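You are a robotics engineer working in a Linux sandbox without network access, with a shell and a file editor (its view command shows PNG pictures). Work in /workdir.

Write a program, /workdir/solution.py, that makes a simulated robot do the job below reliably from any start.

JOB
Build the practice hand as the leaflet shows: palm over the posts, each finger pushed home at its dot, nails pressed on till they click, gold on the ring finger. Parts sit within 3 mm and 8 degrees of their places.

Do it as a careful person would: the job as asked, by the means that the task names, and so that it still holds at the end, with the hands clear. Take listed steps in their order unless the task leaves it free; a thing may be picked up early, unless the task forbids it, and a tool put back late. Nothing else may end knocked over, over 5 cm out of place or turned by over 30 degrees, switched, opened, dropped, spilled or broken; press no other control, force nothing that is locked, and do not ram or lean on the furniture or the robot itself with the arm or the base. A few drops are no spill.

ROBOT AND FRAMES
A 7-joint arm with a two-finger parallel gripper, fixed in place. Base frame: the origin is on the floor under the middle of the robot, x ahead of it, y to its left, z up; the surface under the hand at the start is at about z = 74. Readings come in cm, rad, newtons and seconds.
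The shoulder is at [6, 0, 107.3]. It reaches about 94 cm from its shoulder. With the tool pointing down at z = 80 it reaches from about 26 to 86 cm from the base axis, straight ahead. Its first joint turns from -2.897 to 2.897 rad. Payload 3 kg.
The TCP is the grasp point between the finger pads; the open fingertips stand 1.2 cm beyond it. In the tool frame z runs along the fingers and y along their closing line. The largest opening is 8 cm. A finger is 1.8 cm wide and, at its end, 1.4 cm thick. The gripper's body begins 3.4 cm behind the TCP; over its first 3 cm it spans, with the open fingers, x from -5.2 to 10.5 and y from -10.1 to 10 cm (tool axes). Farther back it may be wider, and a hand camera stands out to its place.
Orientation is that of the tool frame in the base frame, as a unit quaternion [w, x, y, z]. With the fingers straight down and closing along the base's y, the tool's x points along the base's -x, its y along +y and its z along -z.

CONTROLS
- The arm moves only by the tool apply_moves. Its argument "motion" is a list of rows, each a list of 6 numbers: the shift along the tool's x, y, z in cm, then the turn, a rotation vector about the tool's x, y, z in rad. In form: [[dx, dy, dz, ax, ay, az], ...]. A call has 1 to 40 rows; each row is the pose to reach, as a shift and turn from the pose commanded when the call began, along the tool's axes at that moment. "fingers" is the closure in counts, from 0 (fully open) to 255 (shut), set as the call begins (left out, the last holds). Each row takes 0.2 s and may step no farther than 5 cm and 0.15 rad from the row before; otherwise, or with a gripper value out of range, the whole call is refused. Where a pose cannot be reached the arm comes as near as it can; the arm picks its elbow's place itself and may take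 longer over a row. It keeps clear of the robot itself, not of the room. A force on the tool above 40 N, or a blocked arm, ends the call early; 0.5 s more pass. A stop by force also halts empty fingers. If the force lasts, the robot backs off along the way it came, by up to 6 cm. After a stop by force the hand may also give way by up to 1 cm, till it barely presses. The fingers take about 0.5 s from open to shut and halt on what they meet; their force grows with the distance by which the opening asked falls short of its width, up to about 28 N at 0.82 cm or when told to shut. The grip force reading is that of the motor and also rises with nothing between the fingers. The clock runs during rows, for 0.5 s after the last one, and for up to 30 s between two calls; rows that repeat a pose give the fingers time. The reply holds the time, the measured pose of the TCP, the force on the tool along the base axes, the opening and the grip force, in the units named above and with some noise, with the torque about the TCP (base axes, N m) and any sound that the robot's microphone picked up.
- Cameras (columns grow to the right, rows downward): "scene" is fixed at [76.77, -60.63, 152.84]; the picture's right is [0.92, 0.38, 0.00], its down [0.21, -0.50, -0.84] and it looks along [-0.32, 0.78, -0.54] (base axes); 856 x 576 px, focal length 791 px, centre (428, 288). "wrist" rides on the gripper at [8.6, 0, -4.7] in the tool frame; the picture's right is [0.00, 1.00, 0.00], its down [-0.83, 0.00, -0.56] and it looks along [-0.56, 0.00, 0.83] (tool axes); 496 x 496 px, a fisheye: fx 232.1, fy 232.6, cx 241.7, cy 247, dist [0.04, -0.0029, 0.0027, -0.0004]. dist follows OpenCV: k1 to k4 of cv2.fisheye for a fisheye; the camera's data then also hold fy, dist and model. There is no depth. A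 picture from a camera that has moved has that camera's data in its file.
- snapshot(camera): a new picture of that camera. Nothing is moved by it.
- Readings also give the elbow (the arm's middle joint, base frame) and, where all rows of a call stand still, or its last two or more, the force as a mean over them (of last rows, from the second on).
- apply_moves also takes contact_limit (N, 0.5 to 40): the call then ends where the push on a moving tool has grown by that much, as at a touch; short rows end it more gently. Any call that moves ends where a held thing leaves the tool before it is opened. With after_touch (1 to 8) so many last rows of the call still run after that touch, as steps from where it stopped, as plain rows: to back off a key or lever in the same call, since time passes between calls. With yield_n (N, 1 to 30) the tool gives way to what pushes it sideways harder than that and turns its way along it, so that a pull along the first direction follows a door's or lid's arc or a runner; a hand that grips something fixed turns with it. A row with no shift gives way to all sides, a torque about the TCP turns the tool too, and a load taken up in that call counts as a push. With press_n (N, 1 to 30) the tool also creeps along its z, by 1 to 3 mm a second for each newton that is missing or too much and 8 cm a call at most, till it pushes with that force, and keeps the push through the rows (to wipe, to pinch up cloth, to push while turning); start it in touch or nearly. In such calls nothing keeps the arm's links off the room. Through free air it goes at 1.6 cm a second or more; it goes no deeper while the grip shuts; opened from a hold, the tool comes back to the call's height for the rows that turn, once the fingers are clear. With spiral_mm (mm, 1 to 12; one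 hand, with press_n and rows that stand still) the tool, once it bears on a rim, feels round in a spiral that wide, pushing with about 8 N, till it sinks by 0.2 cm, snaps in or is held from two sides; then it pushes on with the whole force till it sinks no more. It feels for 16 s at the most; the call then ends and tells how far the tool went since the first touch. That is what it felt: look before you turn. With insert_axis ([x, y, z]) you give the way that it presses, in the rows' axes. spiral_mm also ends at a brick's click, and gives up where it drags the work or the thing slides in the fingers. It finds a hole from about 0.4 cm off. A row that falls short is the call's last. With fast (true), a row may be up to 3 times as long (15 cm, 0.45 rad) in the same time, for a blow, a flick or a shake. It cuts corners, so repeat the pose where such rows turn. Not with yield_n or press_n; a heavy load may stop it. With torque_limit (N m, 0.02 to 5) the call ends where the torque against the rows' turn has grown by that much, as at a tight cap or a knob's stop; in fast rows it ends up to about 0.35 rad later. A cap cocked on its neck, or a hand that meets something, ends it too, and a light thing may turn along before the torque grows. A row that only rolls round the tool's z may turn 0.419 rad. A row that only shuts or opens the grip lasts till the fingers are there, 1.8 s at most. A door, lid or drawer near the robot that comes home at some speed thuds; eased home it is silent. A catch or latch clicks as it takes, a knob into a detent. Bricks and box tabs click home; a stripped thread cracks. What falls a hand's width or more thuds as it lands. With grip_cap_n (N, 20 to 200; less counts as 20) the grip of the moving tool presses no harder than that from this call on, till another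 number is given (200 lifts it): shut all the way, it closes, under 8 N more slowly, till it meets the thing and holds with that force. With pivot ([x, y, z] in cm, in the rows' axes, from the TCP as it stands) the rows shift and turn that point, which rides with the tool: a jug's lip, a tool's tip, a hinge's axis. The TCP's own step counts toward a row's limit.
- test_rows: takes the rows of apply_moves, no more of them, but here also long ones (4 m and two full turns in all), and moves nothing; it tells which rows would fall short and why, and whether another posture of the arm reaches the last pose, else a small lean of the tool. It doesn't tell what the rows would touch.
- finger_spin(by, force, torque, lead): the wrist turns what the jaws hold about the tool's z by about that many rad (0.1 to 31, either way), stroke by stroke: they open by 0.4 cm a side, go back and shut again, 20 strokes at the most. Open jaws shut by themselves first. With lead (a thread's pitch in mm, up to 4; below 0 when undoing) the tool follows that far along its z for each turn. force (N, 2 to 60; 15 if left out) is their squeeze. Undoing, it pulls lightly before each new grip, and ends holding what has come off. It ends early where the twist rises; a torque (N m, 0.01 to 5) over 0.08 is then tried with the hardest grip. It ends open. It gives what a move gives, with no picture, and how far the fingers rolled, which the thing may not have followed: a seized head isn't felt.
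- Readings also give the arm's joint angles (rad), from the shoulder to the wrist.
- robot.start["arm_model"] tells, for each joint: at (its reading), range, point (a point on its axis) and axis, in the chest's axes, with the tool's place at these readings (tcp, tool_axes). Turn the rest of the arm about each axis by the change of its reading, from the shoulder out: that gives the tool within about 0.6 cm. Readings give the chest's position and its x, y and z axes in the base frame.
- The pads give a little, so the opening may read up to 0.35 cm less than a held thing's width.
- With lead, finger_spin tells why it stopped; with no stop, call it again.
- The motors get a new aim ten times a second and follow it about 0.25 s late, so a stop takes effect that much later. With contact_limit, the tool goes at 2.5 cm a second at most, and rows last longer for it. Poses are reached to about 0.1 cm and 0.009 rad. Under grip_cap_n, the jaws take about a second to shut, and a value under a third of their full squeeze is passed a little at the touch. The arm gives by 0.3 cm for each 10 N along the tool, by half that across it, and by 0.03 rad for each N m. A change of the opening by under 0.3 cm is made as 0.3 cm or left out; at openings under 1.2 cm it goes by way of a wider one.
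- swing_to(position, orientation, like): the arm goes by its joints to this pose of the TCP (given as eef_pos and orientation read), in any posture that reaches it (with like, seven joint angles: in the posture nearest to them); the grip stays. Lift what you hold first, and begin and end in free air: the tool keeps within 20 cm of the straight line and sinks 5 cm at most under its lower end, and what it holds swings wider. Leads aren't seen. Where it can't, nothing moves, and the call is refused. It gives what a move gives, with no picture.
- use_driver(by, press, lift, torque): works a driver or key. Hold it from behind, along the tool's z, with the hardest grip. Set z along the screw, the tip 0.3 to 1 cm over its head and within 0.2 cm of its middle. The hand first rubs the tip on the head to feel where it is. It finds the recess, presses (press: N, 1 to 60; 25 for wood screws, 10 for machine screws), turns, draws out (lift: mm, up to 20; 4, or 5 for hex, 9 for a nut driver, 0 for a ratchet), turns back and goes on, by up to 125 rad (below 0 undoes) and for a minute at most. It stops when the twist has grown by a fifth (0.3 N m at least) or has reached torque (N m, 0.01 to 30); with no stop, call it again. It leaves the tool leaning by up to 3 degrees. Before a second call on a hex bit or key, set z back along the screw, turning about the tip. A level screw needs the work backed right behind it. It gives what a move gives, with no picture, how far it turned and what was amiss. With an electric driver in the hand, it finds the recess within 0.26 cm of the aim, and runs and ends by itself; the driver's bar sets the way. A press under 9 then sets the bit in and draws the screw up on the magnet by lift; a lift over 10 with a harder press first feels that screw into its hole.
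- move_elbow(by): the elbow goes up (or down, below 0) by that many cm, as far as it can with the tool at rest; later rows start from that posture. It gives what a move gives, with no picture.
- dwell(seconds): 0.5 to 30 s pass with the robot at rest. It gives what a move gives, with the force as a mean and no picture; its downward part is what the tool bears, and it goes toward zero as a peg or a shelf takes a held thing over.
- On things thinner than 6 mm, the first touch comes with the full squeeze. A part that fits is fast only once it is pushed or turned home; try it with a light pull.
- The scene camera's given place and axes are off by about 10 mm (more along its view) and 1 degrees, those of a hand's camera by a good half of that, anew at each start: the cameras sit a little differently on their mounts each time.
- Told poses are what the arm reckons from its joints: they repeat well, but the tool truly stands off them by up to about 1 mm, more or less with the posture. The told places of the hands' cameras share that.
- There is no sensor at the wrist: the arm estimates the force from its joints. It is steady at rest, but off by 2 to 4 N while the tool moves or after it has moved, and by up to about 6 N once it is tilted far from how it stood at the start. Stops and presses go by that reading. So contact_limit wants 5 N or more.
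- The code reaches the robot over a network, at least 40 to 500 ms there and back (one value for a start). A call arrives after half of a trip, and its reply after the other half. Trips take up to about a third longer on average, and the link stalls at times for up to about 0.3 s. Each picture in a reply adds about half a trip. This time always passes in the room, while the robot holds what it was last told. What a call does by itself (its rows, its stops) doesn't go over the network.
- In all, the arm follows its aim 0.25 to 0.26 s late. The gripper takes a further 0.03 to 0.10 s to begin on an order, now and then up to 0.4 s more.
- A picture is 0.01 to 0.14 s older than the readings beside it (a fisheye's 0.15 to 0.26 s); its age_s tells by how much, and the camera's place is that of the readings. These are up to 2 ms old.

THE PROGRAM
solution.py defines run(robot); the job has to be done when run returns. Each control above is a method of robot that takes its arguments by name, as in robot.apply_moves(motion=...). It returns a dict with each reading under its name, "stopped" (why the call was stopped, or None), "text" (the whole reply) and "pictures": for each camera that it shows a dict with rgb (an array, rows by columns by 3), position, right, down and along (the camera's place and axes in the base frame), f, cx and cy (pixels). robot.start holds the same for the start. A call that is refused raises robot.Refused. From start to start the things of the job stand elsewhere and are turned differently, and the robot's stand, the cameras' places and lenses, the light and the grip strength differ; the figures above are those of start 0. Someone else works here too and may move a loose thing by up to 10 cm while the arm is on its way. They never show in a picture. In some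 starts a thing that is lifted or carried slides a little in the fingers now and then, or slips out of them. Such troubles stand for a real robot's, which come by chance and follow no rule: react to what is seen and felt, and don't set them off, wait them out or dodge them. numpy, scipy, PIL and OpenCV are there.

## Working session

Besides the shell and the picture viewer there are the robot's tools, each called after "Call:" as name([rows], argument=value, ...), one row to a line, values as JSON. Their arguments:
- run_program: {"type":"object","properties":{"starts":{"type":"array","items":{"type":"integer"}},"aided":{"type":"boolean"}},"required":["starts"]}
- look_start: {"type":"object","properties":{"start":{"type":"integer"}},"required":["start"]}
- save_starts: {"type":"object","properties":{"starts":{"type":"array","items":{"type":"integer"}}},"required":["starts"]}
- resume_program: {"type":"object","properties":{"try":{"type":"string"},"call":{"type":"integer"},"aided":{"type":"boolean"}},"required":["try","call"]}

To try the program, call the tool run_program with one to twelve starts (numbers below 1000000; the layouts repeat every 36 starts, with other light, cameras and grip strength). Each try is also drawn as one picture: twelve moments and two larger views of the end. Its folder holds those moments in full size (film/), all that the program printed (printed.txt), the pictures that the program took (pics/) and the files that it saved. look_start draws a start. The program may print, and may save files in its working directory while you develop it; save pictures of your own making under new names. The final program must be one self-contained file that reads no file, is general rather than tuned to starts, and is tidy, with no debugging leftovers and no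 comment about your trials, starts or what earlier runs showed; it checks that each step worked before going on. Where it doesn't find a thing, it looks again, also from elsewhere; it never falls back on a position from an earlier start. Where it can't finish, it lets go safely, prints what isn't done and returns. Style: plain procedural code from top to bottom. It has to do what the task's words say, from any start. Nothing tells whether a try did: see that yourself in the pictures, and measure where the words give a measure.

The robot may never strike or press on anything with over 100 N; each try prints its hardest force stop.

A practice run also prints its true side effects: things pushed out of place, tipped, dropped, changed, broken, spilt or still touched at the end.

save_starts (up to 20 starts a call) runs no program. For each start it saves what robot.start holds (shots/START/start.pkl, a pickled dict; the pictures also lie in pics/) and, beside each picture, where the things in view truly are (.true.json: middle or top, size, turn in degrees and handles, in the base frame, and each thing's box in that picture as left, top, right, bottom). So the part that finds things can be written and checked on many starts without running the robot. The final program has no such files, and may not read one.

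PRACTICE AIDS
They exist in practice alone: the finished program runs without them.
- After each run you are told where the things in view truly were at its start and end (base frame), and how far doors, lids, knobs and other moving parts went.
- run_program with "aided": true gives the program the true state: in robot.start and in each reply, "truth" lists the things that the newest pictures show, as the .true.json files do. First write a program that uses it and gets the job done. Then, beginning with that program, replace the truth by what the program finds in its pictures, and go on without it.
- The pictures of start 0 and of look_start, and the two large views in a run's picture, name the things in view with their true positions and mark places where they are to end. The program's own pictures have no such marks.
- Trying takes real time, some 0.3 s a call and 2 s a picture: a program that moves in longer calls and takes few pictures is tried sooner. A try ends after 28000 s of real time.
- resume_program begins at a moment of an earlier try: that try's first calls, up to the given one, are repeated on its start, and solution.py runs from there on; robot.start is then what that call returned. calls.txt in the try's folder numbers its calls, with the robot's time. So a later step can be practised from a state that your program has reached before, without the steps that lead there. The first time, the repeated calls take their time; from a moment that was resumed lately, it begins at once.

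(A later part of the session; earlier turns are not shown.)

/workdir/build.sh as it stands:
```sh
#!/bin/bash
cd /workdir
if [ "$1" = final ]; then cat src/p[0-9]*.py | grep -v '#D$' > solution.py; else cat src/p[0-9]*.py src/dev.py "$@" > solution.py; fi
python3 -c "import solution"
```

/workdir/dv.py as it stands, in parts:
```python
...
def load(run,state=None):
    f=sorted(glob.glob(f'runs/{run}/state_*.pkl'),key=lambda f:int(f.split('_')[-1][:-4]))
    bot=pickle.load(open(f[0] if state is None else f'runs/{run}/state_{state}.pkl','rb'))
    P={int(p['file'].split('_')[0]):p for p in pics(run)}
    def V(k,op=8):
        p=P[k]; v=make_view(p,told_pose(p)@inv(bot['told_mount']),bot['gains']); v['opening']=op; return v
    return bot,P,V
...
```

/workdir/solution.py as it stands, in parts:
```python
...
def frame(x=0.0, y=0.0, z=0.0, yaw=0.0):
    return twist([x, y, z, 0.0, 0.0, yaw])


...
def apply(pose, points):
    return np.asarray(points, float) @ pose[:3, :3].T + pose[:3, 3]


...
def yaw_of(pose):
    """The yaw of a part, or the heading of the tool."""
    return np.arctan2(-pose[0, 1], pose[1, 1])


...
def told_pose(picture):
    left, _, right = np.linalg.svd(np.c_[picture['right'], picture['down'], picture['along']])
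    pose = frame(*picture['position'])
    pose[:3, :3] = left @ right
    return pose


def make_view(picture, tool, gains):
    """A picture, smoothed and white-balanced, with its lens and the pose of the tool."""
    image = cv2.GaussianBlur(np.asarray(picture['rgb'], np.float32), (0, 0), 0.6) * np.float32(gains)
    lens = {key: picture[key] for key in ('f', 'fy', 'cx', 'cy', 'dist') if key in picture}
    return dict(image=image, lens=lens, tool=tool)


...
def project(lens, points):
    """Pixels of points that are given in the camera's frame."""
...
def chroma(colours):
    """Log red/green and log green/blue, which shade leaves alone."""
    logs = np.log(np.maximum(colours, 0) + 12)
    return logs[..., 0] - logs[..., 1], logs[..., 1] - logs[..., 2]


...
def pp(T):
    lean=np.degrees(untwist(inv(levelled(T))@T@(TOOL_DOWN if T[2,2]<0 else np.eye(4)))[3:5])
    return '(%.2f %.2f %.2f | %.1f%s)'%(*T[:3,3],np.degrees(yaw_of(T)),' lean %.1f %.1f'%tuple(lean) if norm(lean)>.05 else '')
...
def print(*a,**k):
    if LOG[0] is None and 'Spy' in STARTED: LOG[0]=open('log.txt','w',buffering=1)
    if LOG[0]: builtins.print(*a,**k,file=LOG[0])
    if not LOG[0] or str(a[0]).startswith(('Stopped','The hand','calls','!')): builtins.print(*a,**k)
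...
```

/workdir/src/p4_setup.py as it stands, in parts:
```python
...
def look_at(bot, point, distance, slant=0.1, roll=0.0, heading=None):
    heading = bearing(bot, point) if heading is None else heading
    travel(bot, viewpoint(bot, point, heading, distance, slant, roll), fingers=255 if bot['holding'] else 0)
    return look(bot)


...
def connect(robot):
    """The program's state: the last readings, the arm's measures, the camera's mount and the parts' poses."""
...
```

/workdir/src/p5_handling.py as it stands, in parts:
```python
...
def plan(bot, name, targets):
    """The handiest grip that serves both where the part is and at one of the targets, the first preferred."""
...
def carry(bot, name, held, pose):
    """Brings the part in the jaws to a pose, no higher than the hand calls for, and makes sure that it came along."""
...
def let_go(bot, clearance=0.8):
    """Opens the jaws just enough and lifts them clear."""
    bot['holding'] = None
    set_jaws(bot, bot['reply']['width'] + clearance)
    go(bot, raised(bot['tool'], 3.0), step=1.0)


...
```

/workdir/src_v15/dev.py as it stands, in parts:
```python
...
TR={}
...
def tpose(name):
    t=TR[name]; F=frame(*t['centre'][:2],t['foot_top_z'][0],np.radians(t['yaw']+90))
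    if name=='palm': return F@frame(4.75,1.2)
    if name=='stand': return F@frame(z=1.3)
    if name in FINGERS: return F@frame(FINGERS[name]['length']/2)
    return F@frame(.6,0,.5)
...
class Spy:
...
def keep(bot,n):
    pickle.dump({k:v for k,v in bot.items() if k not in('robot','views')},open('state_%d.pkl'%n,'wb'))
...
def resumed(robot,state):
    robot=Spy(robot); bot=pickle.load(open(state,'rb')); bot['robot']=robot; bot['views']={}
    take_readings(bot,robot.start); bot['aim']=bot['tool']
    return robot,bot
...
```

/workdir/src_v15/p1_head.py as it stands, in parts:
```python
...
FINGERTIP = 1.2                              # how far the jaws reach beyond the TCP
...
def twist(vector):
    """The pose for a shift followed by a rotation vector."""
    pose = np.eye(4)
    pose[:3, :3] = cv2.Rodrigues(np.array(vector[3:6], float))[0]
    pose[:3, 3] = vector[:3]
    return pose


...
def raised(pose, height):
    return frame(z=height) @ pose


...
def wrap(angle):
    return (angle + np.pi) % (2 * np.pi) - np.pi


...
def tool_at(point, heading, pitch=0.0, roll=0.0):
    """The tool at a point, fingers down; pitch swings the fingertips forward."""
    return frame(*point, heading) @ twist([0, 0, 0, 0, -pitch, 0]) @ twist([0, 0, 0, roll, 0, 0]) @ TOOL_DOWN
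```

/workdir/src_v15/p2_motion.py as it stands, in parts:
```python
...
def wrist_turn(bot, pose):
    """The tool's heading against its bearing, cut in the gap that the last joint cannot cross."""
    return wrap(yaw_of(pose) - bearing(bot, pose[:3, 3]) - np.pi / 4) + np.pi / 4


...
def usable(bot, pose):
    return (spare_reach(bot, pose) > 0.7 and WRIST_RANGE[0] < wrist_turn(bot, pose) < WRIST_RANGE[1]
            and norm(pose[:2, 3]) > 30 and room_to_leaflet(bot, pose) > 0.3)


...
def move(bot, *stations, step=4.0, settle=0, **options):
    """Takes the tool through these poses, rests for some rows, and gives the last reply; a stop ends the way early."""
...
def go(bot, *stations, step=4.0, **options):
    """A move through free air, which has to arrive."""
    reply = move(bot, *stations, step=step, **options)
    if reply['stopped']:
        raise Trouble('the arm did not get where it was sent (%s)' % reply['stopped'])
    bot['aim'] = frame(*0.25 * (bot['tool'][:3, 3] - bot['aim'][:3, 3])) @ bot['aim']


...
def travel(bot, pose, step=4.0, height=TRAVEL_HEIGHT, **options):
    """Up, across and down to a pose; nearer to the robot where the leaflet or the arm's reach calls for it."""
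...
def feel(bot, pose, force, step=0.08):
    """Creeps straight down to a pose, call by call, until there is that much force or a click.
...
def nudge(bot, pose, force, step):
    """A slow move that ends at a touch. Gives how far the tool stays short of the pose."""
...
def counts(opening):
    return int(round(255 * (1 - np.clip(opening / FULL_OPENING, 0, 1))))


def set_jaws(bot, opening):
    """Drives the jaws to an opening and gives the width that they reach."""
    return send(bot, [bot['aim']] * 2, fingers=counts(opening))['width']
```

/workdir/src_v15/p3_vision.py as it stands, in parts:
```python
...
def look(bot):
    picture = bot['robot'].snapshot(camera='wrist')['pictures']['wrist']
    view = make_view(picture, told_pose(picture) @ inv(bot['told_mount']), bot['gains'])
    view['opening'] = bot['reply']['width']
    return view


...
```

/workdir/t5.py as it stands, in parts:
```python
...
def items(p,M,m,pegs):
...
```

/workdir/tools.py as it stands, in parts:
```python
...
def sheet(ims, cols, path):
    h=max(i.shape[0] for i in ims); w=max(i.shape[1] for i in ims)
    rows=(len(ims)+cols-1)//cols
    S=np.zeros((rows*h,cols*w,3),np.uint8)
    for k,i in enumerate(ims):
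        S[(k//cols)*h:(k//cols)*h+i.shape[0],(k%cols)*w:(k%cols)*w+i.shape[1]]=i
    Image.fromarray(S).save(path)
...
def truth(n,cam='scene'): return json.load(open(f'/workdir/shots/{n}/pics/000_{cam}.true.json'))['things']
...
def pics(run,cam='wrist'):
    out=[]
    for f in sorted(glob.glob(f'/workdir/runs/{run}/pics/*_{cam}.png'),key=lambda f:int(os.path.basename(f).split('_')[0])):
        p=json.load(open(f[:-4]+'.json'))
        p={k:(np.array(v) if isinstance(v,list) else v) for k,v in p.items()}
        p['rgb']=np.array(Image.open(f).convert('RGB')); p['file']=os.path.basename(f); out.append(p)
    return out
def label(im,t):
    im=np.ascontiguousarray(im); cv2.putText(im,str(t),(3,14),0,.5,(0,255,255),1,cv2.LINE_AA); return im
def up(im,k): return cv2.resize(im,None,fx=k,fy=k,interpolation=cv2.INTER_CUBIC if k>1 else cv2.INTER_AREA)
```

Call:
run_program(starts=[24,56], aided=true)

```text
start 24: the program ran to its end; ended at 128 s after 55 calls; force stops 0; side effects: none; picture: runs/019_start24/film.png
truly, at the start (base frame, cm): practice stand middle [42.1, 41.6, 76.2], turned -44.0 degrees; practice palm middle [59.1, 23.0, 75.9], turned -49.0 degrees; practice ring finger middle [14.8, 66.8, 75.4], turned -54.0 degrees; practice thumb middle [17.3, 63.0, 75.4], turned -61.0 degrees; practice middle finger middle [19.6, 59.5, 75.4], turned -57.0 degrees; practice little finger middle [21.9, 56.0, 75.4], turned -52.0 degrees; practice index finger middle [24.4, 52.2, 75.4], turned -59.0 degrees; practice nail middle [59.8, 10.4, 76.0], turned -49.0 degrees; practice nail middle [62.5, 12.8, 76.0], turned -49.0 degrees; practice nail middle [65.2, 15.1, 76.0], turned -49.0 degrees; practice nail middle [68.0, 17.5, 76.0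], turned -49.0 degrees; practice nail middle [70.7, 19.9, 76.0], turned -49.0 degrees; finger board middle [19.6, 59.5, 74.3], turned -57.0 degrees; practice hand leaflet middle [57.3, 63.0, 87.3], turned -46.0 degrees
truly, at the end (base frame, cm): practice stand middle [36.9, 39.2, 76.2], turned -45.0 degrees; practice palm middle [59.1, 23.0, 75.9], turned -49.0 degrees; practice ring finger middle [14.8, 66.8, 75.4], turned -54.0 degrees; practice thumb middle [17.3, 63.0, 75.4], turned -61.0 degrees; practice middle finger middle [19.6, 59.5, 75.4], turned -57.0 degrees; practice little finger middle [21.9, 56.0, 75.4], turned -52.0 degrees; practice index finger middle [24.4, 52.2, 75.4], turned -59.0 degrees; practice nail middle [65.0, 7.2, 74.4], turned -148.0 degrees; practice nail middle [63.6, 15.3, 75.0], turned 6.0 degrees; practice nail middle [49.0, 29.3, 74.4], turned -13.0 degrees; practice nail middle [68.0, 19.4, 75.0], turned -104.0 degrees; palm board middle [60.9, 21.0, 75.0], turned -49.0 degrees
! carried 0 1.25 1.25
! carried 1 1.25 1.25
! dropped 1 [65.0, 7.2, 74.4] -148.0 tilt 174 [1.4, 2.7, 0.9] [73.8, 75.0]
! carried 2 1.25 1.25
! dropped 2 [65.0, 7.2, 74.4] -148.0 tilt 174 [1.4, 2.7, 0.9] [73.8, 75.0]
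! dropped 2 [63.6, 15.3, 75.0] 6.0 tilt 174 [1.4, 2.7, 0.9] [74.4, 75.6]
! trouble 3 the arm did not get where it was sent (stopped in row 11: the held thing left the tool; the commanded pose is now the measured one) [50.92, 27.55, 80.08] (68.45 17.89 76.00 | 41.0)
! slipped 3 [65.0, 7.2, 74.4] -148.0 tilt 174 [1.4, 2.7, 0.9] [73.8, 75.0]
! slipped 3 [63.6, 15.3, 75.0] 6.0 tilt 174 [1.4, 2.7, 0.9] [74.4, 75.6]
! slipped 3 [49.0, 29.3, 74.4] -13.0 tilt 174 [1.4, 2.7, 0.9] [73.8, 75.0]
! carried 4 1.25 1.25
! dropped 4 [65.0, 7.2, 74.4] -148.0 tilt 174 [1.4, 2.7, 0.9] [73.8, 75.0]
! dropped 4 [63.6, 15.3, 75.0] 6.0 tilt 174 [1.4, 2.7, 0.9] [74.4, 75.6]
! dropped 4 [49.0, 29.3, 74.4] -13.0 tilt 174 [1.4, 2.7, 0.9] [73.8, 75.0]
! dropped 4 [68.0, 19.4, 75.0] -104.0 tilt 27 [1.4, 2.7, 0.9] [74.0, 75.9]

start 56: the program ran to its end; ended at 132 s after 55 calls; force stops 0; side effects: none; picture: runs/019_start56/film.png
truly, at the start (base frame, cm): practice stand middle [34.4, 51.9, 76.2], turned -48.0 degrees; practice palm middle [51.3, 35.2, 75.9], turned -51.0 degrees; practice ring finger middle [10.0, 84.5, 75.4], turned -46.0 degrees; practice thumb middle [13.0, 81.0, 75.4], turned -53.0 degrees; practice middle finger middle [15.8, 77.9, 75.4], turned -49.0 degrees; practice little finger middle [18.5, 74.8, 75.4], turned -44.0 degrees; practice index finger middle [23.6, 70.4, 75.4], turned 166.0 degrees; practice nail middle [51.4, 22.6, 76.0], turned -51.0 degrees; practice nail middle [54.2, 24.9, 76.0], turned -51.0 degrees; practice nail middle [57.0, 27.1, 76.0], turned -51.0 degrees; practice nail middle [59.8, 29.4, 76.0], turned -51.0 degrees; practice nail middle [62.7, 31.6, 76.0], turned -51.0 degrees
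truly, at the end (base frame, cm): practice stand middle [34.4, 51.9, 76.2], turned -48.0 degrees; practice palm middle [51.3, 35.3, 75.9], turned -52.0 degrees; practice ring finger middle [10.0, 84.5, 75.4], turned -46.0 degrees; practice thumb middle [13.0, 81.0, 75.4], turned -53.0 degrees; practice middle finger middle [15.8, 77.9, 75.4], turned -49.0 degrees; practice little finger middle [18.5, 74.8, 75.4], turned -44.0 degrees; practice index finger middle [23.6, 70.4, 75.4], turned 166.0 degrees; practice nail middle [55.9, 19.2, 74.4], turned -32.0 degrees; practice nail middle [43.3, 40.9, 74.3], turned 71.0 degrees; practice nail middle [55.3, 23.7, 75.0], turned -84.0 degrees; practice nail middle [56.6, 30.8, 75.0], turned 142.0 degrees; practice nail middle [60.6, 31.3, 74.9], turned -71.0 degrees; palm board middle [53.0, 33.1, 75.0], turned -52.0 degrees; practice hand leaflet middle [54.3, 70.1, 87.3], turned -43.0 degrees
! carried 0 1.2 1.2
! dropped 0 [55.9, 19.2, 74.4] -32.0 tilt 174 [1.4, 2.7, 0.9] [73.8, 75.0]
! trouble 1 the arm did not get where it was sent (stopped in row 11: the held thing left the tool; the commanded pose is now the measured one) [38.77, 37.95, 80.11] (54.67 25.28 76.00 | 39.0)
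! slipped 1 [55.9, 19.2, 74.4] -32.0 tilt 174 [1.4, 2.7, 0.9] [73.8, 75.0]
! slipped 1 [43.3, 40.9, 74.3] 71.0 tilt 14 [1.4, 2.7, 0.9] [73.5, 75.2]
! carried 2 1.2 1.2
! dropped 2 [55.9, 19.2, 74.4] -32.0 tilt 174 [1.4, 2.7, 0.9] [73.8, 75.0]
! dropped 2 [43.3, 40.9, 74.3] 71.0 tilt 14 [1.4, 2.7, 0.9] [73.5, 75.2]
! dropped 2 [55.3, 23.7, 75.0] -84.0 tilt 174 [1.4, 2.7, 0.9] [74.4, 75.6]
! carried 3 1.23 1.22
! dropped 3 [55.9, 19.2, 74.4] -32.0 tilt 174 [1.4, 2.7, 0.9] [73.8, 75.0]
! dropped 3 [43.3, 40.9, 74.3] 71.0 tilt 14 [1.4, 2.7, 0.9] [73.5, 75.2]
! dropped 3 [55.3, 23.7, 75.0] -84.0 tilt 174 [1.4, 2.7, 0.9] [74.4, 75.6]
! dropped 3 [56.6, 30.8, 75.0] 142.0 tilt 174 [1.4, 2.7, 0.9] [74.4, 75.6]
! carried 4 1.2 1.2
! dropped 4 [55.9, 19.2, 74.4] -32.0 tilt 174 [1.4, 2.7, 0.9] [73.8, 75.0]
! dropped 4 [43.3, 40.9, 74.3] 71.0 tilt 14 [1.4, 2.7, 0.9] [73.5, 75.2]
! dropped 4 [55.3, 23.7, 75.0] -84.0 tilt 174 [1.4, 2.7, 0.9] [74.4, 75.6]
! dropped 4 [56.6, 30.8, 75.0] 142.0 tilt 174 [1.4, 2.7, 0.9] [74.4, 75.6]
! dropped 4 [60.6, 31.3, 74.9] -71.0 tilt 15 [1.4, 2.7, 0.9] [74.1, 75.8]
```

```bash
cd /workdir && python3 - <<'EOF'
from tools import *
P=pics('019_start56')[-2:]+pics('019_start24')[-2:]
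sheet([label(up(p['rgb'].copy(),1.2),p['file'][:3]) for p in P],2,'tmp/a.png')
EOF
```

```text
(no output)
```

View /workdir/tmp/a.png

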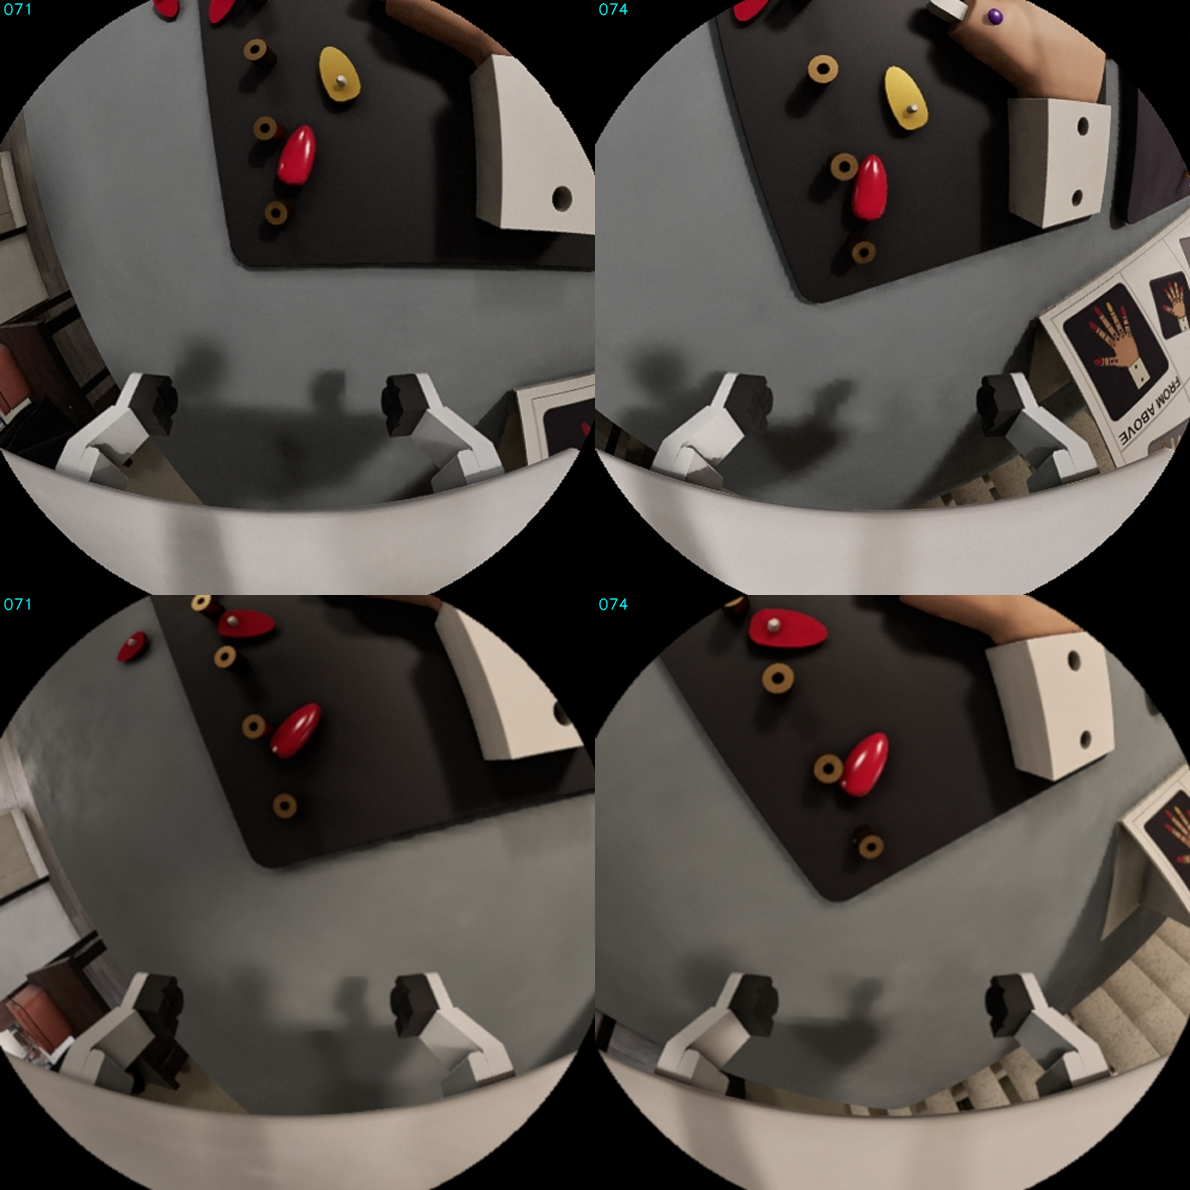

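```bash
cd /workdir && cat > t19.py <<'EOF'
from tools import *
from solution import *
N={'019_start56':[([55.9,19.2,74.5],174),([43.3,40.9,74.5],14),([55.3,23.7,75.1],174),([56.6,30.8,75.1],174),([60.6,31.3,75.1],15)],
   '019_start24':[([65,7.2,74.5],174),([63.6,15.3,75.1],174),([49,29.3,74.5],174),([68,19.4,75.1],27),([60.2,10.8,76.2],0)]}
ims=[]
for run,ns in N.items():
    for p in pics(run)[1:]:
        v=make_view(p,np.eye(4),np.ones(3)); cam=inv(told_pose(p))
        for c,t in ns:
            q=apply(cam,c)
            if q[2]>.8*norm(q) and norm(q)<17:
                x,y=np.int32(project(v['lens'],q)); r=int(2.2*232/norm(q))
                cr=p['rgb'][max(y-r,0):y+r,max(x-r,0):x+r]
                cr=cv2.resize(cr,(170,170),interpolation=cv2.INTER_CUBIC)
                red,yel=chroma(cr.astype(float))
                if ((red>.7)|(yel>.6))[60:110,60:110].mean()>.2: ims.append(label(cr,'%s %d'%(p['file'][:3],t)))
print(len(ims)); sheet(ims[:49],7,'tmp/a.png')
EOF
python3 t19.py
```

```text
23
```

View /workdir/tmp/a.png

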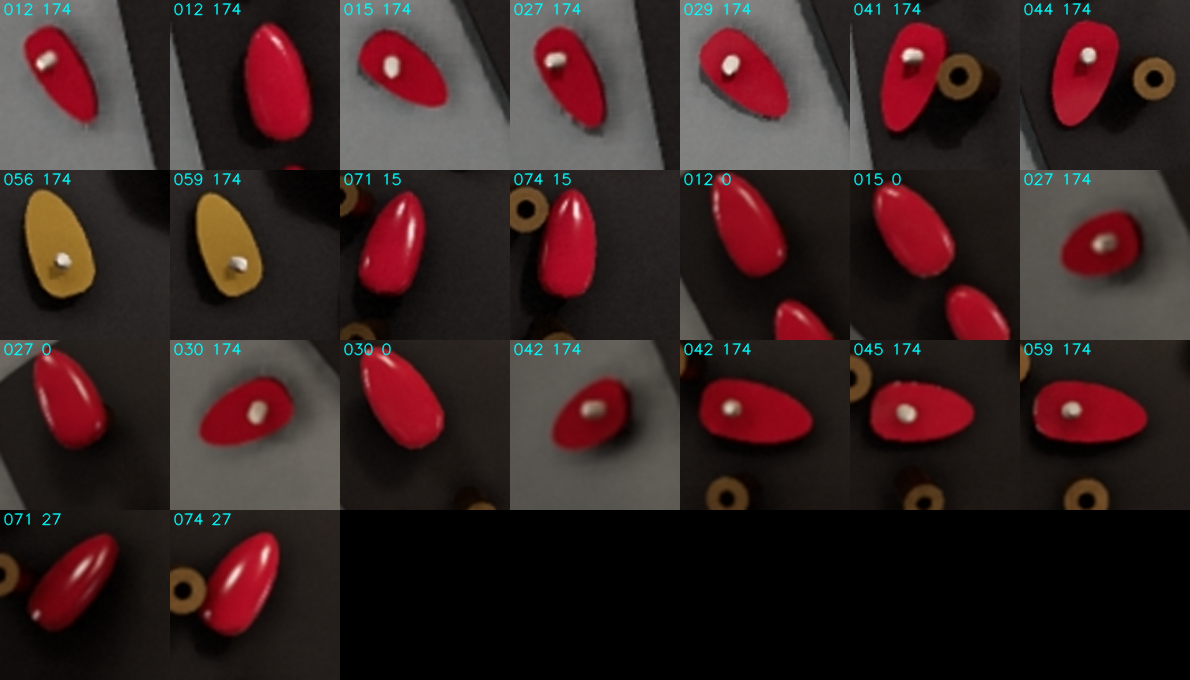

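```bash
cd /workdir && grep -h -B1 "inspected \(red\|gold\)" runs/015_*/log.txt runs/016*/log.txt runs/01[34]*/printed.txt| grep loose | cut -c1-90; sed -n 1,5p runs/019_start56/calls.txt; python3 - <<'EOF'
import json
print(json.dumps(json.load(open('/workdir/shots/0/pics/000_scene.true.json'))['things'][7:],indent=0).replace('\n',''))
EOF
```

```text
   loose fit 0.98 (76.97 15.61 76.11 | 43.3 lean -1.3 -2.0)
   loose fit 0.92 (79.62 17.98 76.03 | 43.4 lean -1.4 -3.1)
   loose fit 0.94 (82.26 20.50 76.10 | 43.6 lean -2.9 -4.1)
   loose fit 0.91 (84.91 22.89 76.07 | 43.4 lean 3.3 -1.1)
   loose fit 0.9 (87.62 25.34 76.09 | 43.0 lean -2.5 -2.3)
   loose fit 0.98 (62.95 21.64 76.04 | 37.9 lean -1.8 -2.7)
   loose fit 0.97 (65.77 23.79 76.27 | 37.6 lean 0.5 -0.3)
   loose fit 1.0 (68.67 25.99 76.12 | 37.5 lean -0.3 -2.0)
   loose fit 0.87 (71.56 28.22 75.93 | 38.6 lean -3.4 -2.7)
   loose fit 0.9 (74.48 30.51 75.84 | 38.0 lean -0.9 -6.0)
   loose fit 1.0 (77.29 19.68 76.03 | 40.7 lean 0.6 0.8)
   loose fit 0.99 (79.98 21.99 76.03 | 40.7 lean 1.3 0.7)
   loose fit 0.99 (82.72 24.44 75.97 | 40.8 lean -1.5 -0.5)
   loose fit 0.84 (85.50 26.81 75.86 | 40.6 lean 1.2 -0.7)
   loose fit 0.98 (88.05 29.18 76.03 | 44.1 lean -1.7 0.9)
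   loose fit 1.0 (50.92 -34.45 76.00 | 0.8 lean 0.9 0.8)
   loose fit 0.99 (54.50 -34.36 76.01 | 0.7 lean 1.8 1.0)
   loose fit 1.0 (58.08 -34.31 76.05 | 0.5 lean 1.7 0.3)
   loose fit 0.99 (61.71 -34.14 76.21 | 1.1 lean 6.8 1.2)
   loose fit 0.87 (65.26 -34.13 76.01 | 0.3 lean 1.9 0.2)
   loose fit 0.98 (77.34 19.70 75.99 | 41.9 lean 0.8 -0.6)
   loose fit 0.97 (80.06 21.98 76.05 | 41.4 lean 1.6 0.5)
   loose fit 0.99 (82.85 24.41 75.95 | 40.4 lean -0.9 -1.4)
   loose fit 0.96 (85.48 26.83 76.09 | 39.2 lean 5.9 2.6)
   loose fit 0.94 (85.49 26.71 76.04 | 39.4 lean 5.7 2.0)
1 6.3 s apply_moves
2 8.2 s apply_moves
3 9.5 s apply_moves
4 11.0 s apply_moves
5 15.9 s apply_moves
[{"name": "practice nail","centre": [56.8,10.0,76.0],"size": [1.4,2.7,0.9],"yaw": -32.0,"tilt": 0,"foot_top_z": [75.5,76.5],"box": [479,471,498,484]},{"name": "practice nail","centre": [58.7,13.1,76.0],"size": [1.4,2.7,0.9],"yaw": -32.0,"tilt": 0,"foot_top_z": [75.5,76.5],"box": [501,460,519,473]},{"name": "practice nail","centre": [60.6,16.1,76.0],"size": [1.4,2.7,0.9],"yaw": -32.0,"tilt": 0,"foot_top_z": [75.5,76.5],"box": [522,449,540,461]},{"name": "practice nail","centre": [62.5,19.2,76.0],"size": [1.4,2.7,0.9],"yaw": -32.0,"tilt": 0,"foot_top_z": [75.5,76.5],"box": [542,439,559,450]},{"name": "practice nail","centre": [64.5,22.2,76.0],"size": [1.4,2.7,0.9],"yaw": -32.0,"tilt": 0,"foot_top_z": [75.5,76.5],"box": [562,428,579,440]},{"name": "palm board","centre": [54.8,20.4,75.0],"size": [21.0,20.0,2.0],"yaw": -32.0,"tilt": 0,"foot_top_z": [74.0,76.0],"box": [402,370,599,511]},{"name": "finger board","centre": [17.9,65.3,74.3],"size": [23.0,13.0,0.6],"yaw": -43.0,"tilt": 0,"foot_top_z": [74.0,74.6],"box": [347,209,448,274]}]
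```

```bash
cd /workdir && grep "=====" runs/015_start37/log.txt; ls runs/015_start37/*.pkl; grep "search" runs/015_start37/log.txt | head -12; python3 - <<'EOF'
from tools import *
from solution import *
rows=[]
for n in range(36):
    T={t['name']:t for t in truth(n)}
    s=T['practice stand']; S=frame(*s['centre'][:2],0,np.radians(s['yaw']+90))
    out=[n,round(np.degrees(yaw_of(S)))]
    for k in ('finger board','palm board'):
        if k in T:
            b=T[k]; B=inv(S)@frame(*b['centre'][:2],0,np.radians(b['yaw']+90)); out+=[pp(B), round(norm(np.array(b['centre'][:2])-[6,0]))]
    fs=[t['centre'] for k,t in T.items() if k.endswith(('finger','thumb'))]
    if 'finger board' in T: out.append((np.mean(fs,0)-T['finger board']['centre'])[:2].round(1))
    print(*out)
EOF
```

```text
===== the palm 30 51.0
===== the ring finger 58 100.6
===== the middle finger 89 154.2
===== the little finger 120 208.8
===== the index finger 151 261.1
===== the thumb finger 183 315.7
===== the nail of the thumb finger 215 371.7
===== the nail of the index finger 273 457.1
===== the nail of the middle finger 330 542.0
===== the nail of the ring finger 386 624.5
===== the nail of the little finger 441 706.6
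===== the last check of the thumb finger 497 801.3
===== the last check of the index finger 501 809.9
===== the last check of the middle finger 505 816.8
===== the last check of the ring finger 509 823.2
===== the last check of the little finger 513 829.6
runs/015_start37/state_120.pkl
runs/015_start37/state_151.pkl
runs/015_start37/state_183.pkl
runs/015_start37/state_215.pkl
runs/015_start37/state_273.pkl
runs/015_start37/state_30.pkl
runs/015_start37/state_330.pkl
runs/015_start37/state_386.pkl
runs/015_start37/state_441.pkl
runs/015_start37/state_497.pkl
runs/015_start37/state_501.pkl
runs/015_start37/state_505.pkl
runs/015_start37/state_509.pkl
runs/015_start37/state_513.pkl
runs/015_start37/state_58.pkl
runs/015_start37/state_89.pkl
   search palm 0.97 (78.56 32.08 74.60 | 42.6)
   search red nail 1 0.64 (76.28 14.88 75.70 | -134.4)
   search red nail 2 0.64 (79.78 17.98 75.70 | 30.8)
   search red nail 3 0.62 (81.46 19.71 75.70 | -158.5)
   search gold nail 0.69 (84.43 22.21 75.70 | -138.2)
   search red nail 4 0.56 (87.37 25.18 75.70 | 45.2)
   search ring 0.9 (26.64 72.99 74.60 | 61.0)
   search middle 0.98 (34.44 68.26 74.60 | 56.0)
   search little 0.97 (37.03 65.12 74.60 | 59.9)
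   search index 0.93 (42.72 65.01 74.60 | 72.0)
   search thumb 0.97 (30.23 69.28 74.60 | 53.5)
0 38 (-0.85 27.82 0.00 | 9.0) 66 (0.58 -30.28 0.00 | 20.0) 53 [-0.  0.]
1 37
2 -2
3 45 (-2.40 -28.85 0.00 | -7.0) 68
4 45 (-1.13 -28.57 0.00 | 13.0) 55
5 43
6 50 (5.66 27.33 0.00 | -5.0) 64 [-0.  0.]
7 47 (7.38 29.03 0.00 | -9.0) 73 [0. 0.]
8 45 (2.83 -27.86 0.00 | 1.0) 63
9 47
10 44 (1.72 -25.71 0.00 | 3.0) 59
11 45 (5.52 29.13 0.00 | -2.0) 79 [ 0.3 -0.7]
12 44 (7.24 31.10 0.00 | -3.0) 76 [-0.1 -0.5]
13 45 (-0.28 -27.86 0.00 | -3.0) 54
14 49 (0.93 28.50 0.00 | -9.0) 69 [0.7 0.5]
15 50 (4.01 34.43 0.00 | -30.0) 69 [ 2.1 -0.5]
16 44
17 51 (-5.19 -28.39 0.00 | 4.0) 56
18 40
19 46 (-1.79 -25.78 0.00 | -5.0) 64
20 42 (1.24 -26.42 0.00 | -3.0) 57
21 44 (1.88 -26.84 0.00 | 1.0) 68
22 44 (3.95 -27.58 0.00 | -5.0) 60
23 47 (3.69 30.79 0.00 | 8.0) 78 [1.  0.1]
24 46 (-2.75 28.62 0.00 | -13.0) 61 [0. 0.]
25 38
26 50
27 0 (5.20 27.80 0.00 | 13.0) 63 [0.1 0. ]
28 47 (2.79 29.12 0.00 | -2.0) 68 (-3.18 -28.26 0.00 | -7.0) 61 [-0.  0.]
29 52
30 3 (-0.51 28.47 0.00 | -12.0) 67 [0. 0.]
31 41 (7.68 -27.75 0.00 | 7.0) 62
32 54
33 1 (1.51 29.48 0.00 | -14.0) 78 [ 0.4 -0.5]
34 41 (2.59 -26.90 0.00 | -2.0) 58
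35 45 (-4.10 28.85 0.00 | -17.0) 75 [ 0.1 -0. ]
```

```bash
cd /workdir && cat > src/exp10.py <<'EOF'
def run(robot):
    robot,bot=resumed(robot,'/workdir/runs/015_start37/state_215.pkl')
    look_at(bot,apply(bot['stand'],(3,29,0)),22); t=TR['finger board']; B=frame(*t['centre'][:2],74.6,np.radians(t['yaw']+90)); print('! board',pp(B),pp(inv(bot['stand'])@B))
    look_at(bot,apply(bot['stand'],(0,-33,0)),18)
    nails={k:tpose(k) for k in TR if k.startswith('nail')}
    for i,(k,N) in enumerate(sorted(nails.items(),key=lambda kv:norm(kv[1][:2,3]))[:4]):
        name='red nail 1'; bot['parts'][name]=N; to=B@frame(0,-7.5+5*i,2.3)
        turn,grip,_=plan(bot,name,[to])
        travel(bot,raised(N@grip,2),fingers=counts(2.8)); nudge(bot,N@grip,8,.4); w=set_jaws(bot,0); bot['holding']=name
        go(bot,raised(bot['aim'],.8),step=.3)
        carry(bot,name,inv(grip),to@twist([0,0,0,.3,.4,0])); set_jaws(bot,3); bot['holding']=None
    TR.clear(); look_at(bot,B[:3,3],18)
    for k,t in TR.items():
        if k.startswith('nail'): print('!',t['centre'],t['yaw'],'tilt',t['tilt'])
    keep(bot,robot.n); print('calls',robot.n)
EOF
./build.sh src/exp10.py
```

```text
(no output)
```

Call:
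resume_program(try="015_start37", call=215, aided=true)

```text
start 37: the program ran to its end; ended at 465 s after 31 calls; force stops 0; side effects: none; picture: runs/020_start37/film.png
truly, at the start (base frame, cm): practice stand middle [53.2, 45.1, 76.2], turned -53.0 degrees; practice palm middle [75.6, 27.8, 75.9], turned -48.0 degrees; practice ring finger middle [24.9, 69.7, 75.4], turned -31.0 degrees; practice thumb middle [28.7, 67.1, 75.4], turned -38.0 degrees; practice middle finger middle [32.2, 64.8, 75.4], turned -34.0 degrees; practice little finger middle [35.6, 62.5, 75.4], turned -29.0 degrees; practice index finger middle [41.7, 61.6, 75.4], turned -16.0 degrees; practice nail middle [76.6, 15.2, 76.0], turned -48.0 degrees; practice nail middle [79.3, 17.6, 76.0], turned -48.0 degrees; practice nail middle [81.9, 20.0, 76.0], turned -48.0 degrees; practice nail middle [84.6, 22.5, 76.0], turned -48.0 degrees; practice nail middle [87.3, 24.9, 76.0], turned -48.0 degrees; finger board middle [32.2, 64.8, 74.3], turned -34.0 degrees
truly, at the end (base frame, cm): practice stand middle [53.2, 45.1, 76.2], turned -53.0 degrees; practice palm middle [56.0, 47.1, 76.7], turned -53.0 degrees; practice ring finger middle [46.4, 43.5, 76.1], turned -60.0 degrees; practice thumb middle [57.2, 40.0, 76.1], turned 6.0 degrees; practice middle finger middle [47.8, 40.6, 76.1], turned -46.0 degrees; practice little finger middle [46.3, 47.0, 76.1], turned -77.0 degrees; practice index finger middle [50.7, 39.0, 76.1], turned -31.0 degrees; practice nail middle [40.0, 59.5, 75.0], turned 152.0 degrees; practice nail middle [35.0, 61.5, 75.0], turned 180.0 degrees; practice nail middle [31.1, 64.8, 75.0], turned 150.0 degrees; practice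 nail middle [27.1, 66.6, 75.0], turned 169.0 degrees; practice nail middle [87.3, 24.9, 76.0], turned -48.0 degrees; finger board middle [32.2, 64.8, 74.3], turned -34.0 degrees; practice hand leaflet middle [67.2, 71.8, 87.3], turned -49.0 degrees
! board (32.20 64.80 74.60 | 56.0) (-4.97 28.34 -0.70 | 19.2)
! [40.0, 59.5, 75.0] 152.0 tilt 174
! [35.0, 61.5, 75.0] 180.0 tilt 174
! [31.1, 64.8, 75.0] 150.0 tilt 174
! [27.1, 66.6, 75.0] 169.0 tilt 174
! [87.3, 24.9, 76.0] -48.0 tilt 0
calls 31
```

```bash
cd /workdir && ls runs/020_start37; tail -3 runs/020_start37/calls.txt; head -3 runs/020_start37/calls.txt; cat > src/exp11.py <<'EOF'
def run(robot):
    robot,bot=resumed(robot,'/workdir/runs/020_start37/state_31.pkl')
    B=frame(32.2,64.8,74.6,np.radians(56))
    def nails():
        TR.clear(); look_at(bot,B[:3,3],16)
        return sorted([t for k,t in TR.items() if k.startswith('nail') and t['centre'][1]>45],key=lambda t:-t['centre'][0])
    def show(note):
        TR.clear(); look(bot)
        r=bot['reply']
        print('!   ',note,'w',r['width'],'gf',r['grasp_force'],'F',r['force'],[(t['centre'],t['tilt']) for k,t in TR.items() if k.startswith('nail') and norm(np.array(t['centre'])-bot['tool'][:3,3])<3.2],TR.get('board',{}).get('centre'))
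    def flip(t,p0,jx,opening,p1,mode):
        N=frame(*t['centre'][:2],74.6,np.radians(t['yaw']-90))@frame(.6)
        print('! flip',t['centre'],t['yaw'],p0,jx,opening,p1,mode)
        p0,p1=np.radians(p0),np.radians(p1)
        g=N@tool_at((jx,0,.08+.9*abs(np.sin(p0))),np.pi,p0)@frame(z=-FINGERTIP)
        if not usable(bot,g): print('! not usable',np.degrees(wrist_turn(bot,g)))
        travel(bot,raised(g,2),fingers=counts(2.8)); nudge(bot,g,6,.3); set_jaws(bot,opening); set_jaws(bot,opening)
        show('gripped'); go(bot,raised(bot['aim'],2),step=.5)
        y=(inv(B)@N)[1,3]
        def at(x,z,p): return B@tool_at((x,y,z),np.pi,p)@frame(z=-FINGERTIP)
        low=.1+.9*abs(np.sin(p1))
        if mode=='step':
            go(bot,at(9,low+1.5,p1),step=1.5); go(bot,at(9,low,p1),step=.4); show('tipped')
            go(bot,at(7.0,low,p1),step=.2); show('half')
            go(bot,at(4.5,low,p1),step=.2); show('dragged')
        else:
            go(bot,at(3,low+2,p1),step=1.5); show('tipped')
            feel(bot,at(3,low,p1),3); h=(inv(B)@bot['tool']@frame(z=FINGERTIP))[2,3]; print('!    touch at',h,low)
            move(bot,at(2.3,h-.25,p1),at(1.5,h-.25,p1),step=.1); show('half')
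            move(bot,at(.5,low,p1),step=.1); show('dragged')
        set_jaws(bot,2.4); go(bot,raised(bot['tool'],3),step=1)
    L=nails()
    flip(L[0],8,.1,0,-44,'step')
    flip(L[2],8,.1,1.36,-44,'step')
    flip(L[3],18,-.7,0,-48,'arc')
    for t in nails(): print('!',t['centre'],t['yaw'],'tilt',t['tilt'])
    print('!',TR['board']['centre'],TR['board']['yaw'])
EOF
./build.sh src/exp11.py
```

```text
calls.txt
film
film.png
log.txt
pics
printed.txt
solution.py
state_31.pkl
244 461.7 s apply_moves
245 465.0 s apply_moves
246 465.2 s snapshot
1 3.4 s apply_moves
2 3.6 s snapshot
3 6.2 s apply_moves
```

Call:
resume_program(try="020_start37", call=246, aided=true)

```text
start 37: the program crashed; ended at 575 s after 62 calls; force stops 0; side effects: none; picture: runs/021_start37/film.png
truly, at the start (base frame, cm): practice stand middle [53.2, 45.1, 76.2], turned -53.0 degrees; practice palm middle [75.6, 27.8, 75.9], turned -48.0 degrees; practice ring finger middle [24.9, 69.7, 75.4], turned -31.0 degrees; practice thumb middle [28.7, 67.1, 75.4], turned -38.0 degrees; practice middle finger middle [32.2, 64.8, 75.4], turned -34.0 degrees; practice little finger middle [35.6, 62.5, 75.4], turned -29.0 degrees; practice index finger middle [41.7, 61.6, 75.4], turned -16.0 degrees; practice nail middle [76.6, 15.2, 76.0], turned -48.0 degrees; practice nail middle [79.3, 17.6, 76.0], turned -48.0 degrees; practice nail middle [81.9, 20.0, 76.0], turned -48.0 degrees; practice nail middle [84.6, 22.5, 76.0], turned -48.0 degrees; practice nail middle [87.3, 24.9, 76.0], turned -48.0 degrees; finger board middle [32.2, 64.8, 74.3], turned -34.0 degrees
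truly, at the end (base frame, cm): practice stand middle [53.2, 45.1, 76.2], turned -53.0 degrees; practice palm middle [56.0, 47.1, 76.7], turned -53.0 degrees; practice ring finger middle [46.4, 43.5, 76.1], turned -60.0 degrees; practice thumb middle [57.2, 40.0, 76.1], turned 6.0 degrees; practice middle finger middle [47.8, 40.6, 76.1], turned -46.0 degrees; practice little finger middle [46.3, 47.0, 76.1], turned -77.0 degrees; practice index finger middle [50.7, 39.0, 76.1], turned -31.0 degrees; practice nail middle [43.2, 63.3, 74.4], turned 159.0 degrees; practice nail middle [32.9, 58.5, 75.0], turned 177.0 degrees; practice nail middle [29.2, 62.0, 75.0], turned 147.0 degrees; practice nail middle [28.1, 68.3, 75.0], turned 120.0 degrees; practice nail middle [87.3, 24.9, 76.0], turned -48.0 degrees; finger board middle [30.4, 62.0, 74.3], turned -38.0 degrees; practice hand leaflet middle [67.2, 71.8, 87.3], turned -49.0 degrees
! flip [40.0, 59.5, 75.0] 152.0 8 0.1 0 -44 step
!    gripped w 1.22 gf 41.1 F [1.6, 1.0, 3.2] [([40.0, 59.5, 75.0], 174)] None
!    tipped w 1.22 gf 41.3 F [2.0, -0.3, 8.2] [([44.7, 66.5, 75.3], 123)] None
!    half w 1.22 gf 40.6 F [3.6, 4.2, 7.3] [([43.7, 65.0, 75.3], 123)] None
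!    dragged w 1.22 gf 40.8 F [7.5, 5.1, 9.7] [([42.3, 63.0, 75.3], 122)] None
! flip [31.1, 64.8, 75.0] 150.0 8 0.1 1.36 -44 step
!    gripped w 1.33 gf 0.1 F [0.9, 1.2, 2.4] [([29.4, 63.8, 75.0], 174)] None
!    tipped w 1.33 gf 0.1 F [0.5, 0.7, 3.7] [] None
!    half w 1.33 gf 0.1 F [3.2, 2.9, 0.4] [] None
!    dragged w 1.33 gf 0.0 F [4.7, 0.7, 0.4] [] None
! flip [27.1, 66.6, 75.0] 169.0 18 -0.7 0 -48 arc
!    gripped w 0.23 gf 41.1 F [3.1, 2.1, 6.4] [([26.9, 65.9, 75.3], 163)] None
!    tipped w 0.23 gf 41.4 F [3.9, 0.2, 2.1] [([29.1, 70.1, 76.9], 132)] None
!    touch at 1.678057484917293 0.7688303429296548
!    half w 0.23 gf 41.0 F [1.9, 4.6, 6.4] [([28.3, 68.9, 75.7], 132)] None
!    dragged w 0.17 gf 40.5 F [7.4, 2.1, 17.5] [([27.9, 68.1, 75.7], 133)] None
! [43.2, 63.3, 74.4] 159.0 tilt 174
! [32.9, 58.5, 75.0] 177.0 tilt 174
! [29.2, 62.0, 75.0] 147.0 tilt 174
! [28.1, 68.3, 75.0] 120.0 tilt 174
Traceback (most recent call last):
  File "solution.py", line 1373, in run
    print('!',TR['board']['centre'],TR['board']['yaw'])
              ~~^^^^^^^^^
KeyError: 'board'
```

```bash
cd /workdir && python3 - <<'EOF'
s=open('src/exp11.py').read()
s=s.replace("    B=frame(32.2,64.8,74.6,np.radians(56))\n","    B=frame(32.2,64.8,74.6,np.radians(56))\n")
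s=s.replace("        TR.clear(); look_at(bot,B[:3,3],16)\n","        TR.clear(); look_at(bot,B[:3,3],16); b=TR['finger board']; B[:]=frame(*b['centre'][:2],74.6,np.radians(b['yaw']+90)); print('! board',pp(B),[(t['centre'],t['tilt']) for k,t in TR.items() if k.startswith('nail') and t['centre'][1]>45])\n")
s=s.replace(",TR.get('board',{}).get('centre'))",")")
s=s[:s.index("    L=nails()")]+'''    flip(nails()[0],8,.1,1.36,-44,'step')
    flip(nails()[2],16,-.7,0,-48,'arc')
    flip(nails()[3],16,-.7,1.36,-48,'arc')
    nails()
'''
open('src/exp11.py','w').write(s)
EOF
./build.sh src/exp11.py
```

```text
(no output)
```

Call:
resume_program(try="020_start37", call=246, aided=true)

```text
start 37: the program ran to its end; ended at 625 s after 88 calls; force stops 0; side effects: none; picture: runs/022_start37/film.png
truly, at the start (base frame, cm): practice stand middle [53.2, 45.1, 76.2], turned -53.0 degrees; practice palm middle [75.6, 27.8, 75.9], turned -48.0 degrees; practice ring finger middle [24.9, 69.7, 75.4], turned -31.0 degrees; practice thumb middle [28.7, 67.1, 75.4], turned -38.0 degrees; practice middle finger middle [32.2, 64.8, 75.4], turned -34.0 degrees; practice little finger middle [35.6, 62.5, 75.4], turned -29.0 degrees; practice index finger middle [41.7, 61.6, 75.4], turned -16.0 degrees; practice nail middle [76.6, 15.2, 76.0], turned -48.0 degrees; practice nail middle [79.3, 17.6, 76.0], turned -48.0 degrees; practice nail middle [81.9, 20.0, 76.0], turned -48.0 degrees; practice nail middle [84.6, 22.5, 76.0], turned -48.0 degrees; practice nail middle [87.3, 24.9, 76.0], turned -48.0 degrees; finger board middle [32.2, 64.8, 74.3], turned -34.0 degrees
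truly, at the end (base frame, cm): practice stand middle [53.2, 45.1, 76.2], turned -53.0 degrees; practice palm middle [56.0, 47.1, 76.7], turned -53.0 degrees; practice ring finger middle [46.4, 43.5, 76.1], turned -60.0 degrees; practice thumb middle [57.2, 40.0, 76.1], turned 6.0 degrees; practice middle finger middle [47.8, 40.6, 76.1], turned -46.0 degrees; practice little finger middle [46.3, 47.0, 76.1], turned -77.0 degrees; practice index finger middle [50.7, 39.0, 76.1], turned -31.0 degrees; practice nail middle [42.3, 65.5, 74.4], turned -98.0 degrees; practice nail middle [32.6, 59.1, 75.0], turned 177.0 degrees; practice nail middle [31.5, 66.4, 75.0], turned 133.0 degrees; practice nail middle [26.2, 66.5, 74.9], turned 146.0 degrees; practice nail middle [87.3, 24.9, 76.0], turned -48.0 degrees; finger board middle [29.8, 62.6, 74.3], turned -37.0 degrees; practice hand leaflet middle [67.2, 71.8, 87.3], turned -49.0 degrees
! board (32.20 64.80 74.60 | 56.0) [([40.0, 59.5, 75.0], 174), ([35.0, 61.5, 75.0], 174), ([31.1, 64.8, 75.0], 174), ([27.1, 66.6, 75.0], 174)]
! flip [40.0, 59.5, 75.0] 152.0 8 0.1 1.36 -44 step
!    gripped w 1.3 gf 7.8 F [1.3, 3.1, 1.9] [([40.0, 59.5, 75.0], 174)]
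!    tipped w 1.3 gf 8.1 F [2.3, 2.2, 6.0] [([44.8, 66.6, 75.2], 126)]
!    half w 1.33 gf 9.6 F [0.9, -0.5, 4.1] [([43.9, 65.3, 75.3], 68)]
!    dragged w 1.33 gf 9.2 F [4.4, 2.3, 2.8] [([42.5, 63.3, 75.2], 54)]
! board (31.40 64.10 74.60 | 52.0) [([42.7, 63.6, 74.7], 33), ([34.0, 60.6, 75.0], 174), ([30.3, 64.2, 75.0], 174), ([26.5, 66.3, 75.0], 174)]
! flip [30.3, 64.2, 75.0] 146.0 16 -0.7 0 -48 arc
!    gripped w 1.22 gf 41.1 F [0.7, 1.3, 0.6] [([30.3, 64.1, 75.0], 174)]
!    tipped w 1.22 gf 41.4 F [0.7, 0.9, 2.7] [([32.5, 66.9, 77.4], 110)]
!    touch at 1.2937303983052408 0.7688303429296548
!    half w 1.22 gf 41.1 F [2.4, 2.7, 5.3] [([31.5, 65.8, 76.0], 110)]
!    dragged w 1.22 gf 40.8 F [2.5, 1.3, 11.1] [([31.0, 65.1, 76.0], 110)]
! board (29.80 62.60 74.60 | 53.0) [([42.3, 65.5, 74.4], 174), ([32.6, 59.1, 75.0], 174), ([31.5, 66.5, 75.0], 174), ([25.0, 64.7, 75.0], 174)]
! flip [25.0, 64.7, 75.0] 166.0 16 -0.7 1.36 -48 arc
!    gripped w 1.39 gf 2.2 F [0.5, 1.9, 0.8] [([25.0, 64.7, 75.0], 174)]
!    tipped w 1.39 gf 2.1 F [1.6, 0.6, 1.1] [([27.4, 68.2, 77.5], 110)]
!    touch at 1.178715674931244 0.7688303429296548
!    half w 1.39 gf 1.8 F [2.8, 0.6, 3.1] [([26.7, 67.2, 76.0], 90)]
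!    dragged w 1.39 gf 2.9 F [1.5, -0.9, 3.0] [([26.2, 66.5, 75.9], 69)]
! board (29.80 62.60 74.60 | 53.0) [([42.3, 65.5, 74.4], 174), ([32.6, 59.1, 75.0], 174), ([31.5, 66.4, 75.0], 174), ([26.2, 66.5, 74.9], 14)]
```

```bash
cd /workdir && cat > src/exp12.py <<'EOF'
def run(robot):
    robot=Spy(robot); bot=connect(robot); bot['stand']=st=tpose('stand')
    def mid(name,z):
        t=TR[name]; F=frame(*t['centre'][:2],z,np.radians(t['yaw']+90))
        return F if abs(wrap(yaw_of(F)-yaw_of(st)))<1.6 else F@frame(yaw=np.pi)
    def see(name,note,z=75.3):
        look_at(bot,TR[name]['centre'],12,.2); t=TR[name]; print('!',note,name,t['centre'],t['yaw'],'tilt',t['tilt'],t['foot_top_z'],TR.get('stand',{}).get('centre'),TR.get('finger board',{}).get('centre')); return mid(name,z)
    def bring(name,to):
        F=see(name,'start',74.6); g=tool_at((0,0,1.55),0)
        travel(bot,raised(F@g,3),fingers=counts(2.6)); go(bot,F@g,step=.5); set_jaws(bot,0)
        travel(bot,raised(to@g,.05),step=2); let_go(bot)
    def lengthwise(F,side):
        def g(z,p): return F@frame(z=z)@tool_at((0,0,0),np.pi/2*side,np.radians(p))@frame(z=-FINGERTIP+.2)
        travel(bot,raised(g(.75,18),3),fingers=0); nudge(bot,g(.75,18),8,.4); print('!  width',set_jaws(bot,0),bot['reply']['force'])
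        go(bot,raised(bot['aim'],.9)); go(bot,g(1.6,-42)); nudge(bot,g(1.1,-42),6,.2); let_go(bot,1)
    def roll(F,side,way,depth,heading=0):
        def g(y,z): return F@tool_at((0,side*y,z+FINGERTIP),heading)
        travel(bot,g(-.5,3),fingers=255); go(bot,g(-.5,2.0),step=.4); feel(bot,g(-.5,1.0),3)
        h=(inv(F)@bot['tool'])[2,3]-FINGERTIP; f0=bot['reply']['force']
        move(bot,g(-.5+way/2,h-depth),step=.12); f1=bot['reply']['force']
        move(bot,g(-.5+way,h-depth),step=.12); print('!  touch at %.2f'%h,f0,f1,bot['reply']['force'])
        go(bot,raised(bot['aim'],3),step=.6)
    bring('index',st@frame(-4,-5))
    F=see('index','brought'); lengthwise(F,1)
    F=see('index','lengthwise'); roll(F,-1,2.2,.1)
    F=see('index','rolled back'); roll(F,-1,2.2,.1)
    F=see('index','rolled on')
    bring('middle',st@frame(-4,6))
    F=see('middle','brought'); roll(F,1,2.4,.1)
    F=see('middle','rolled'); roll(F,-1,2.2,.1)
    F=see('middle','rolled back')
    F=see('little','on board',74.6); roll(F,-1,2.4,.1)
    F=see('little','rolled',74.6); roll(F,1,2.2,.1)
    F=see('little','rolled back',74.6)
EOF
./build.sh src/exp12.py
```

```text
(no output)
```

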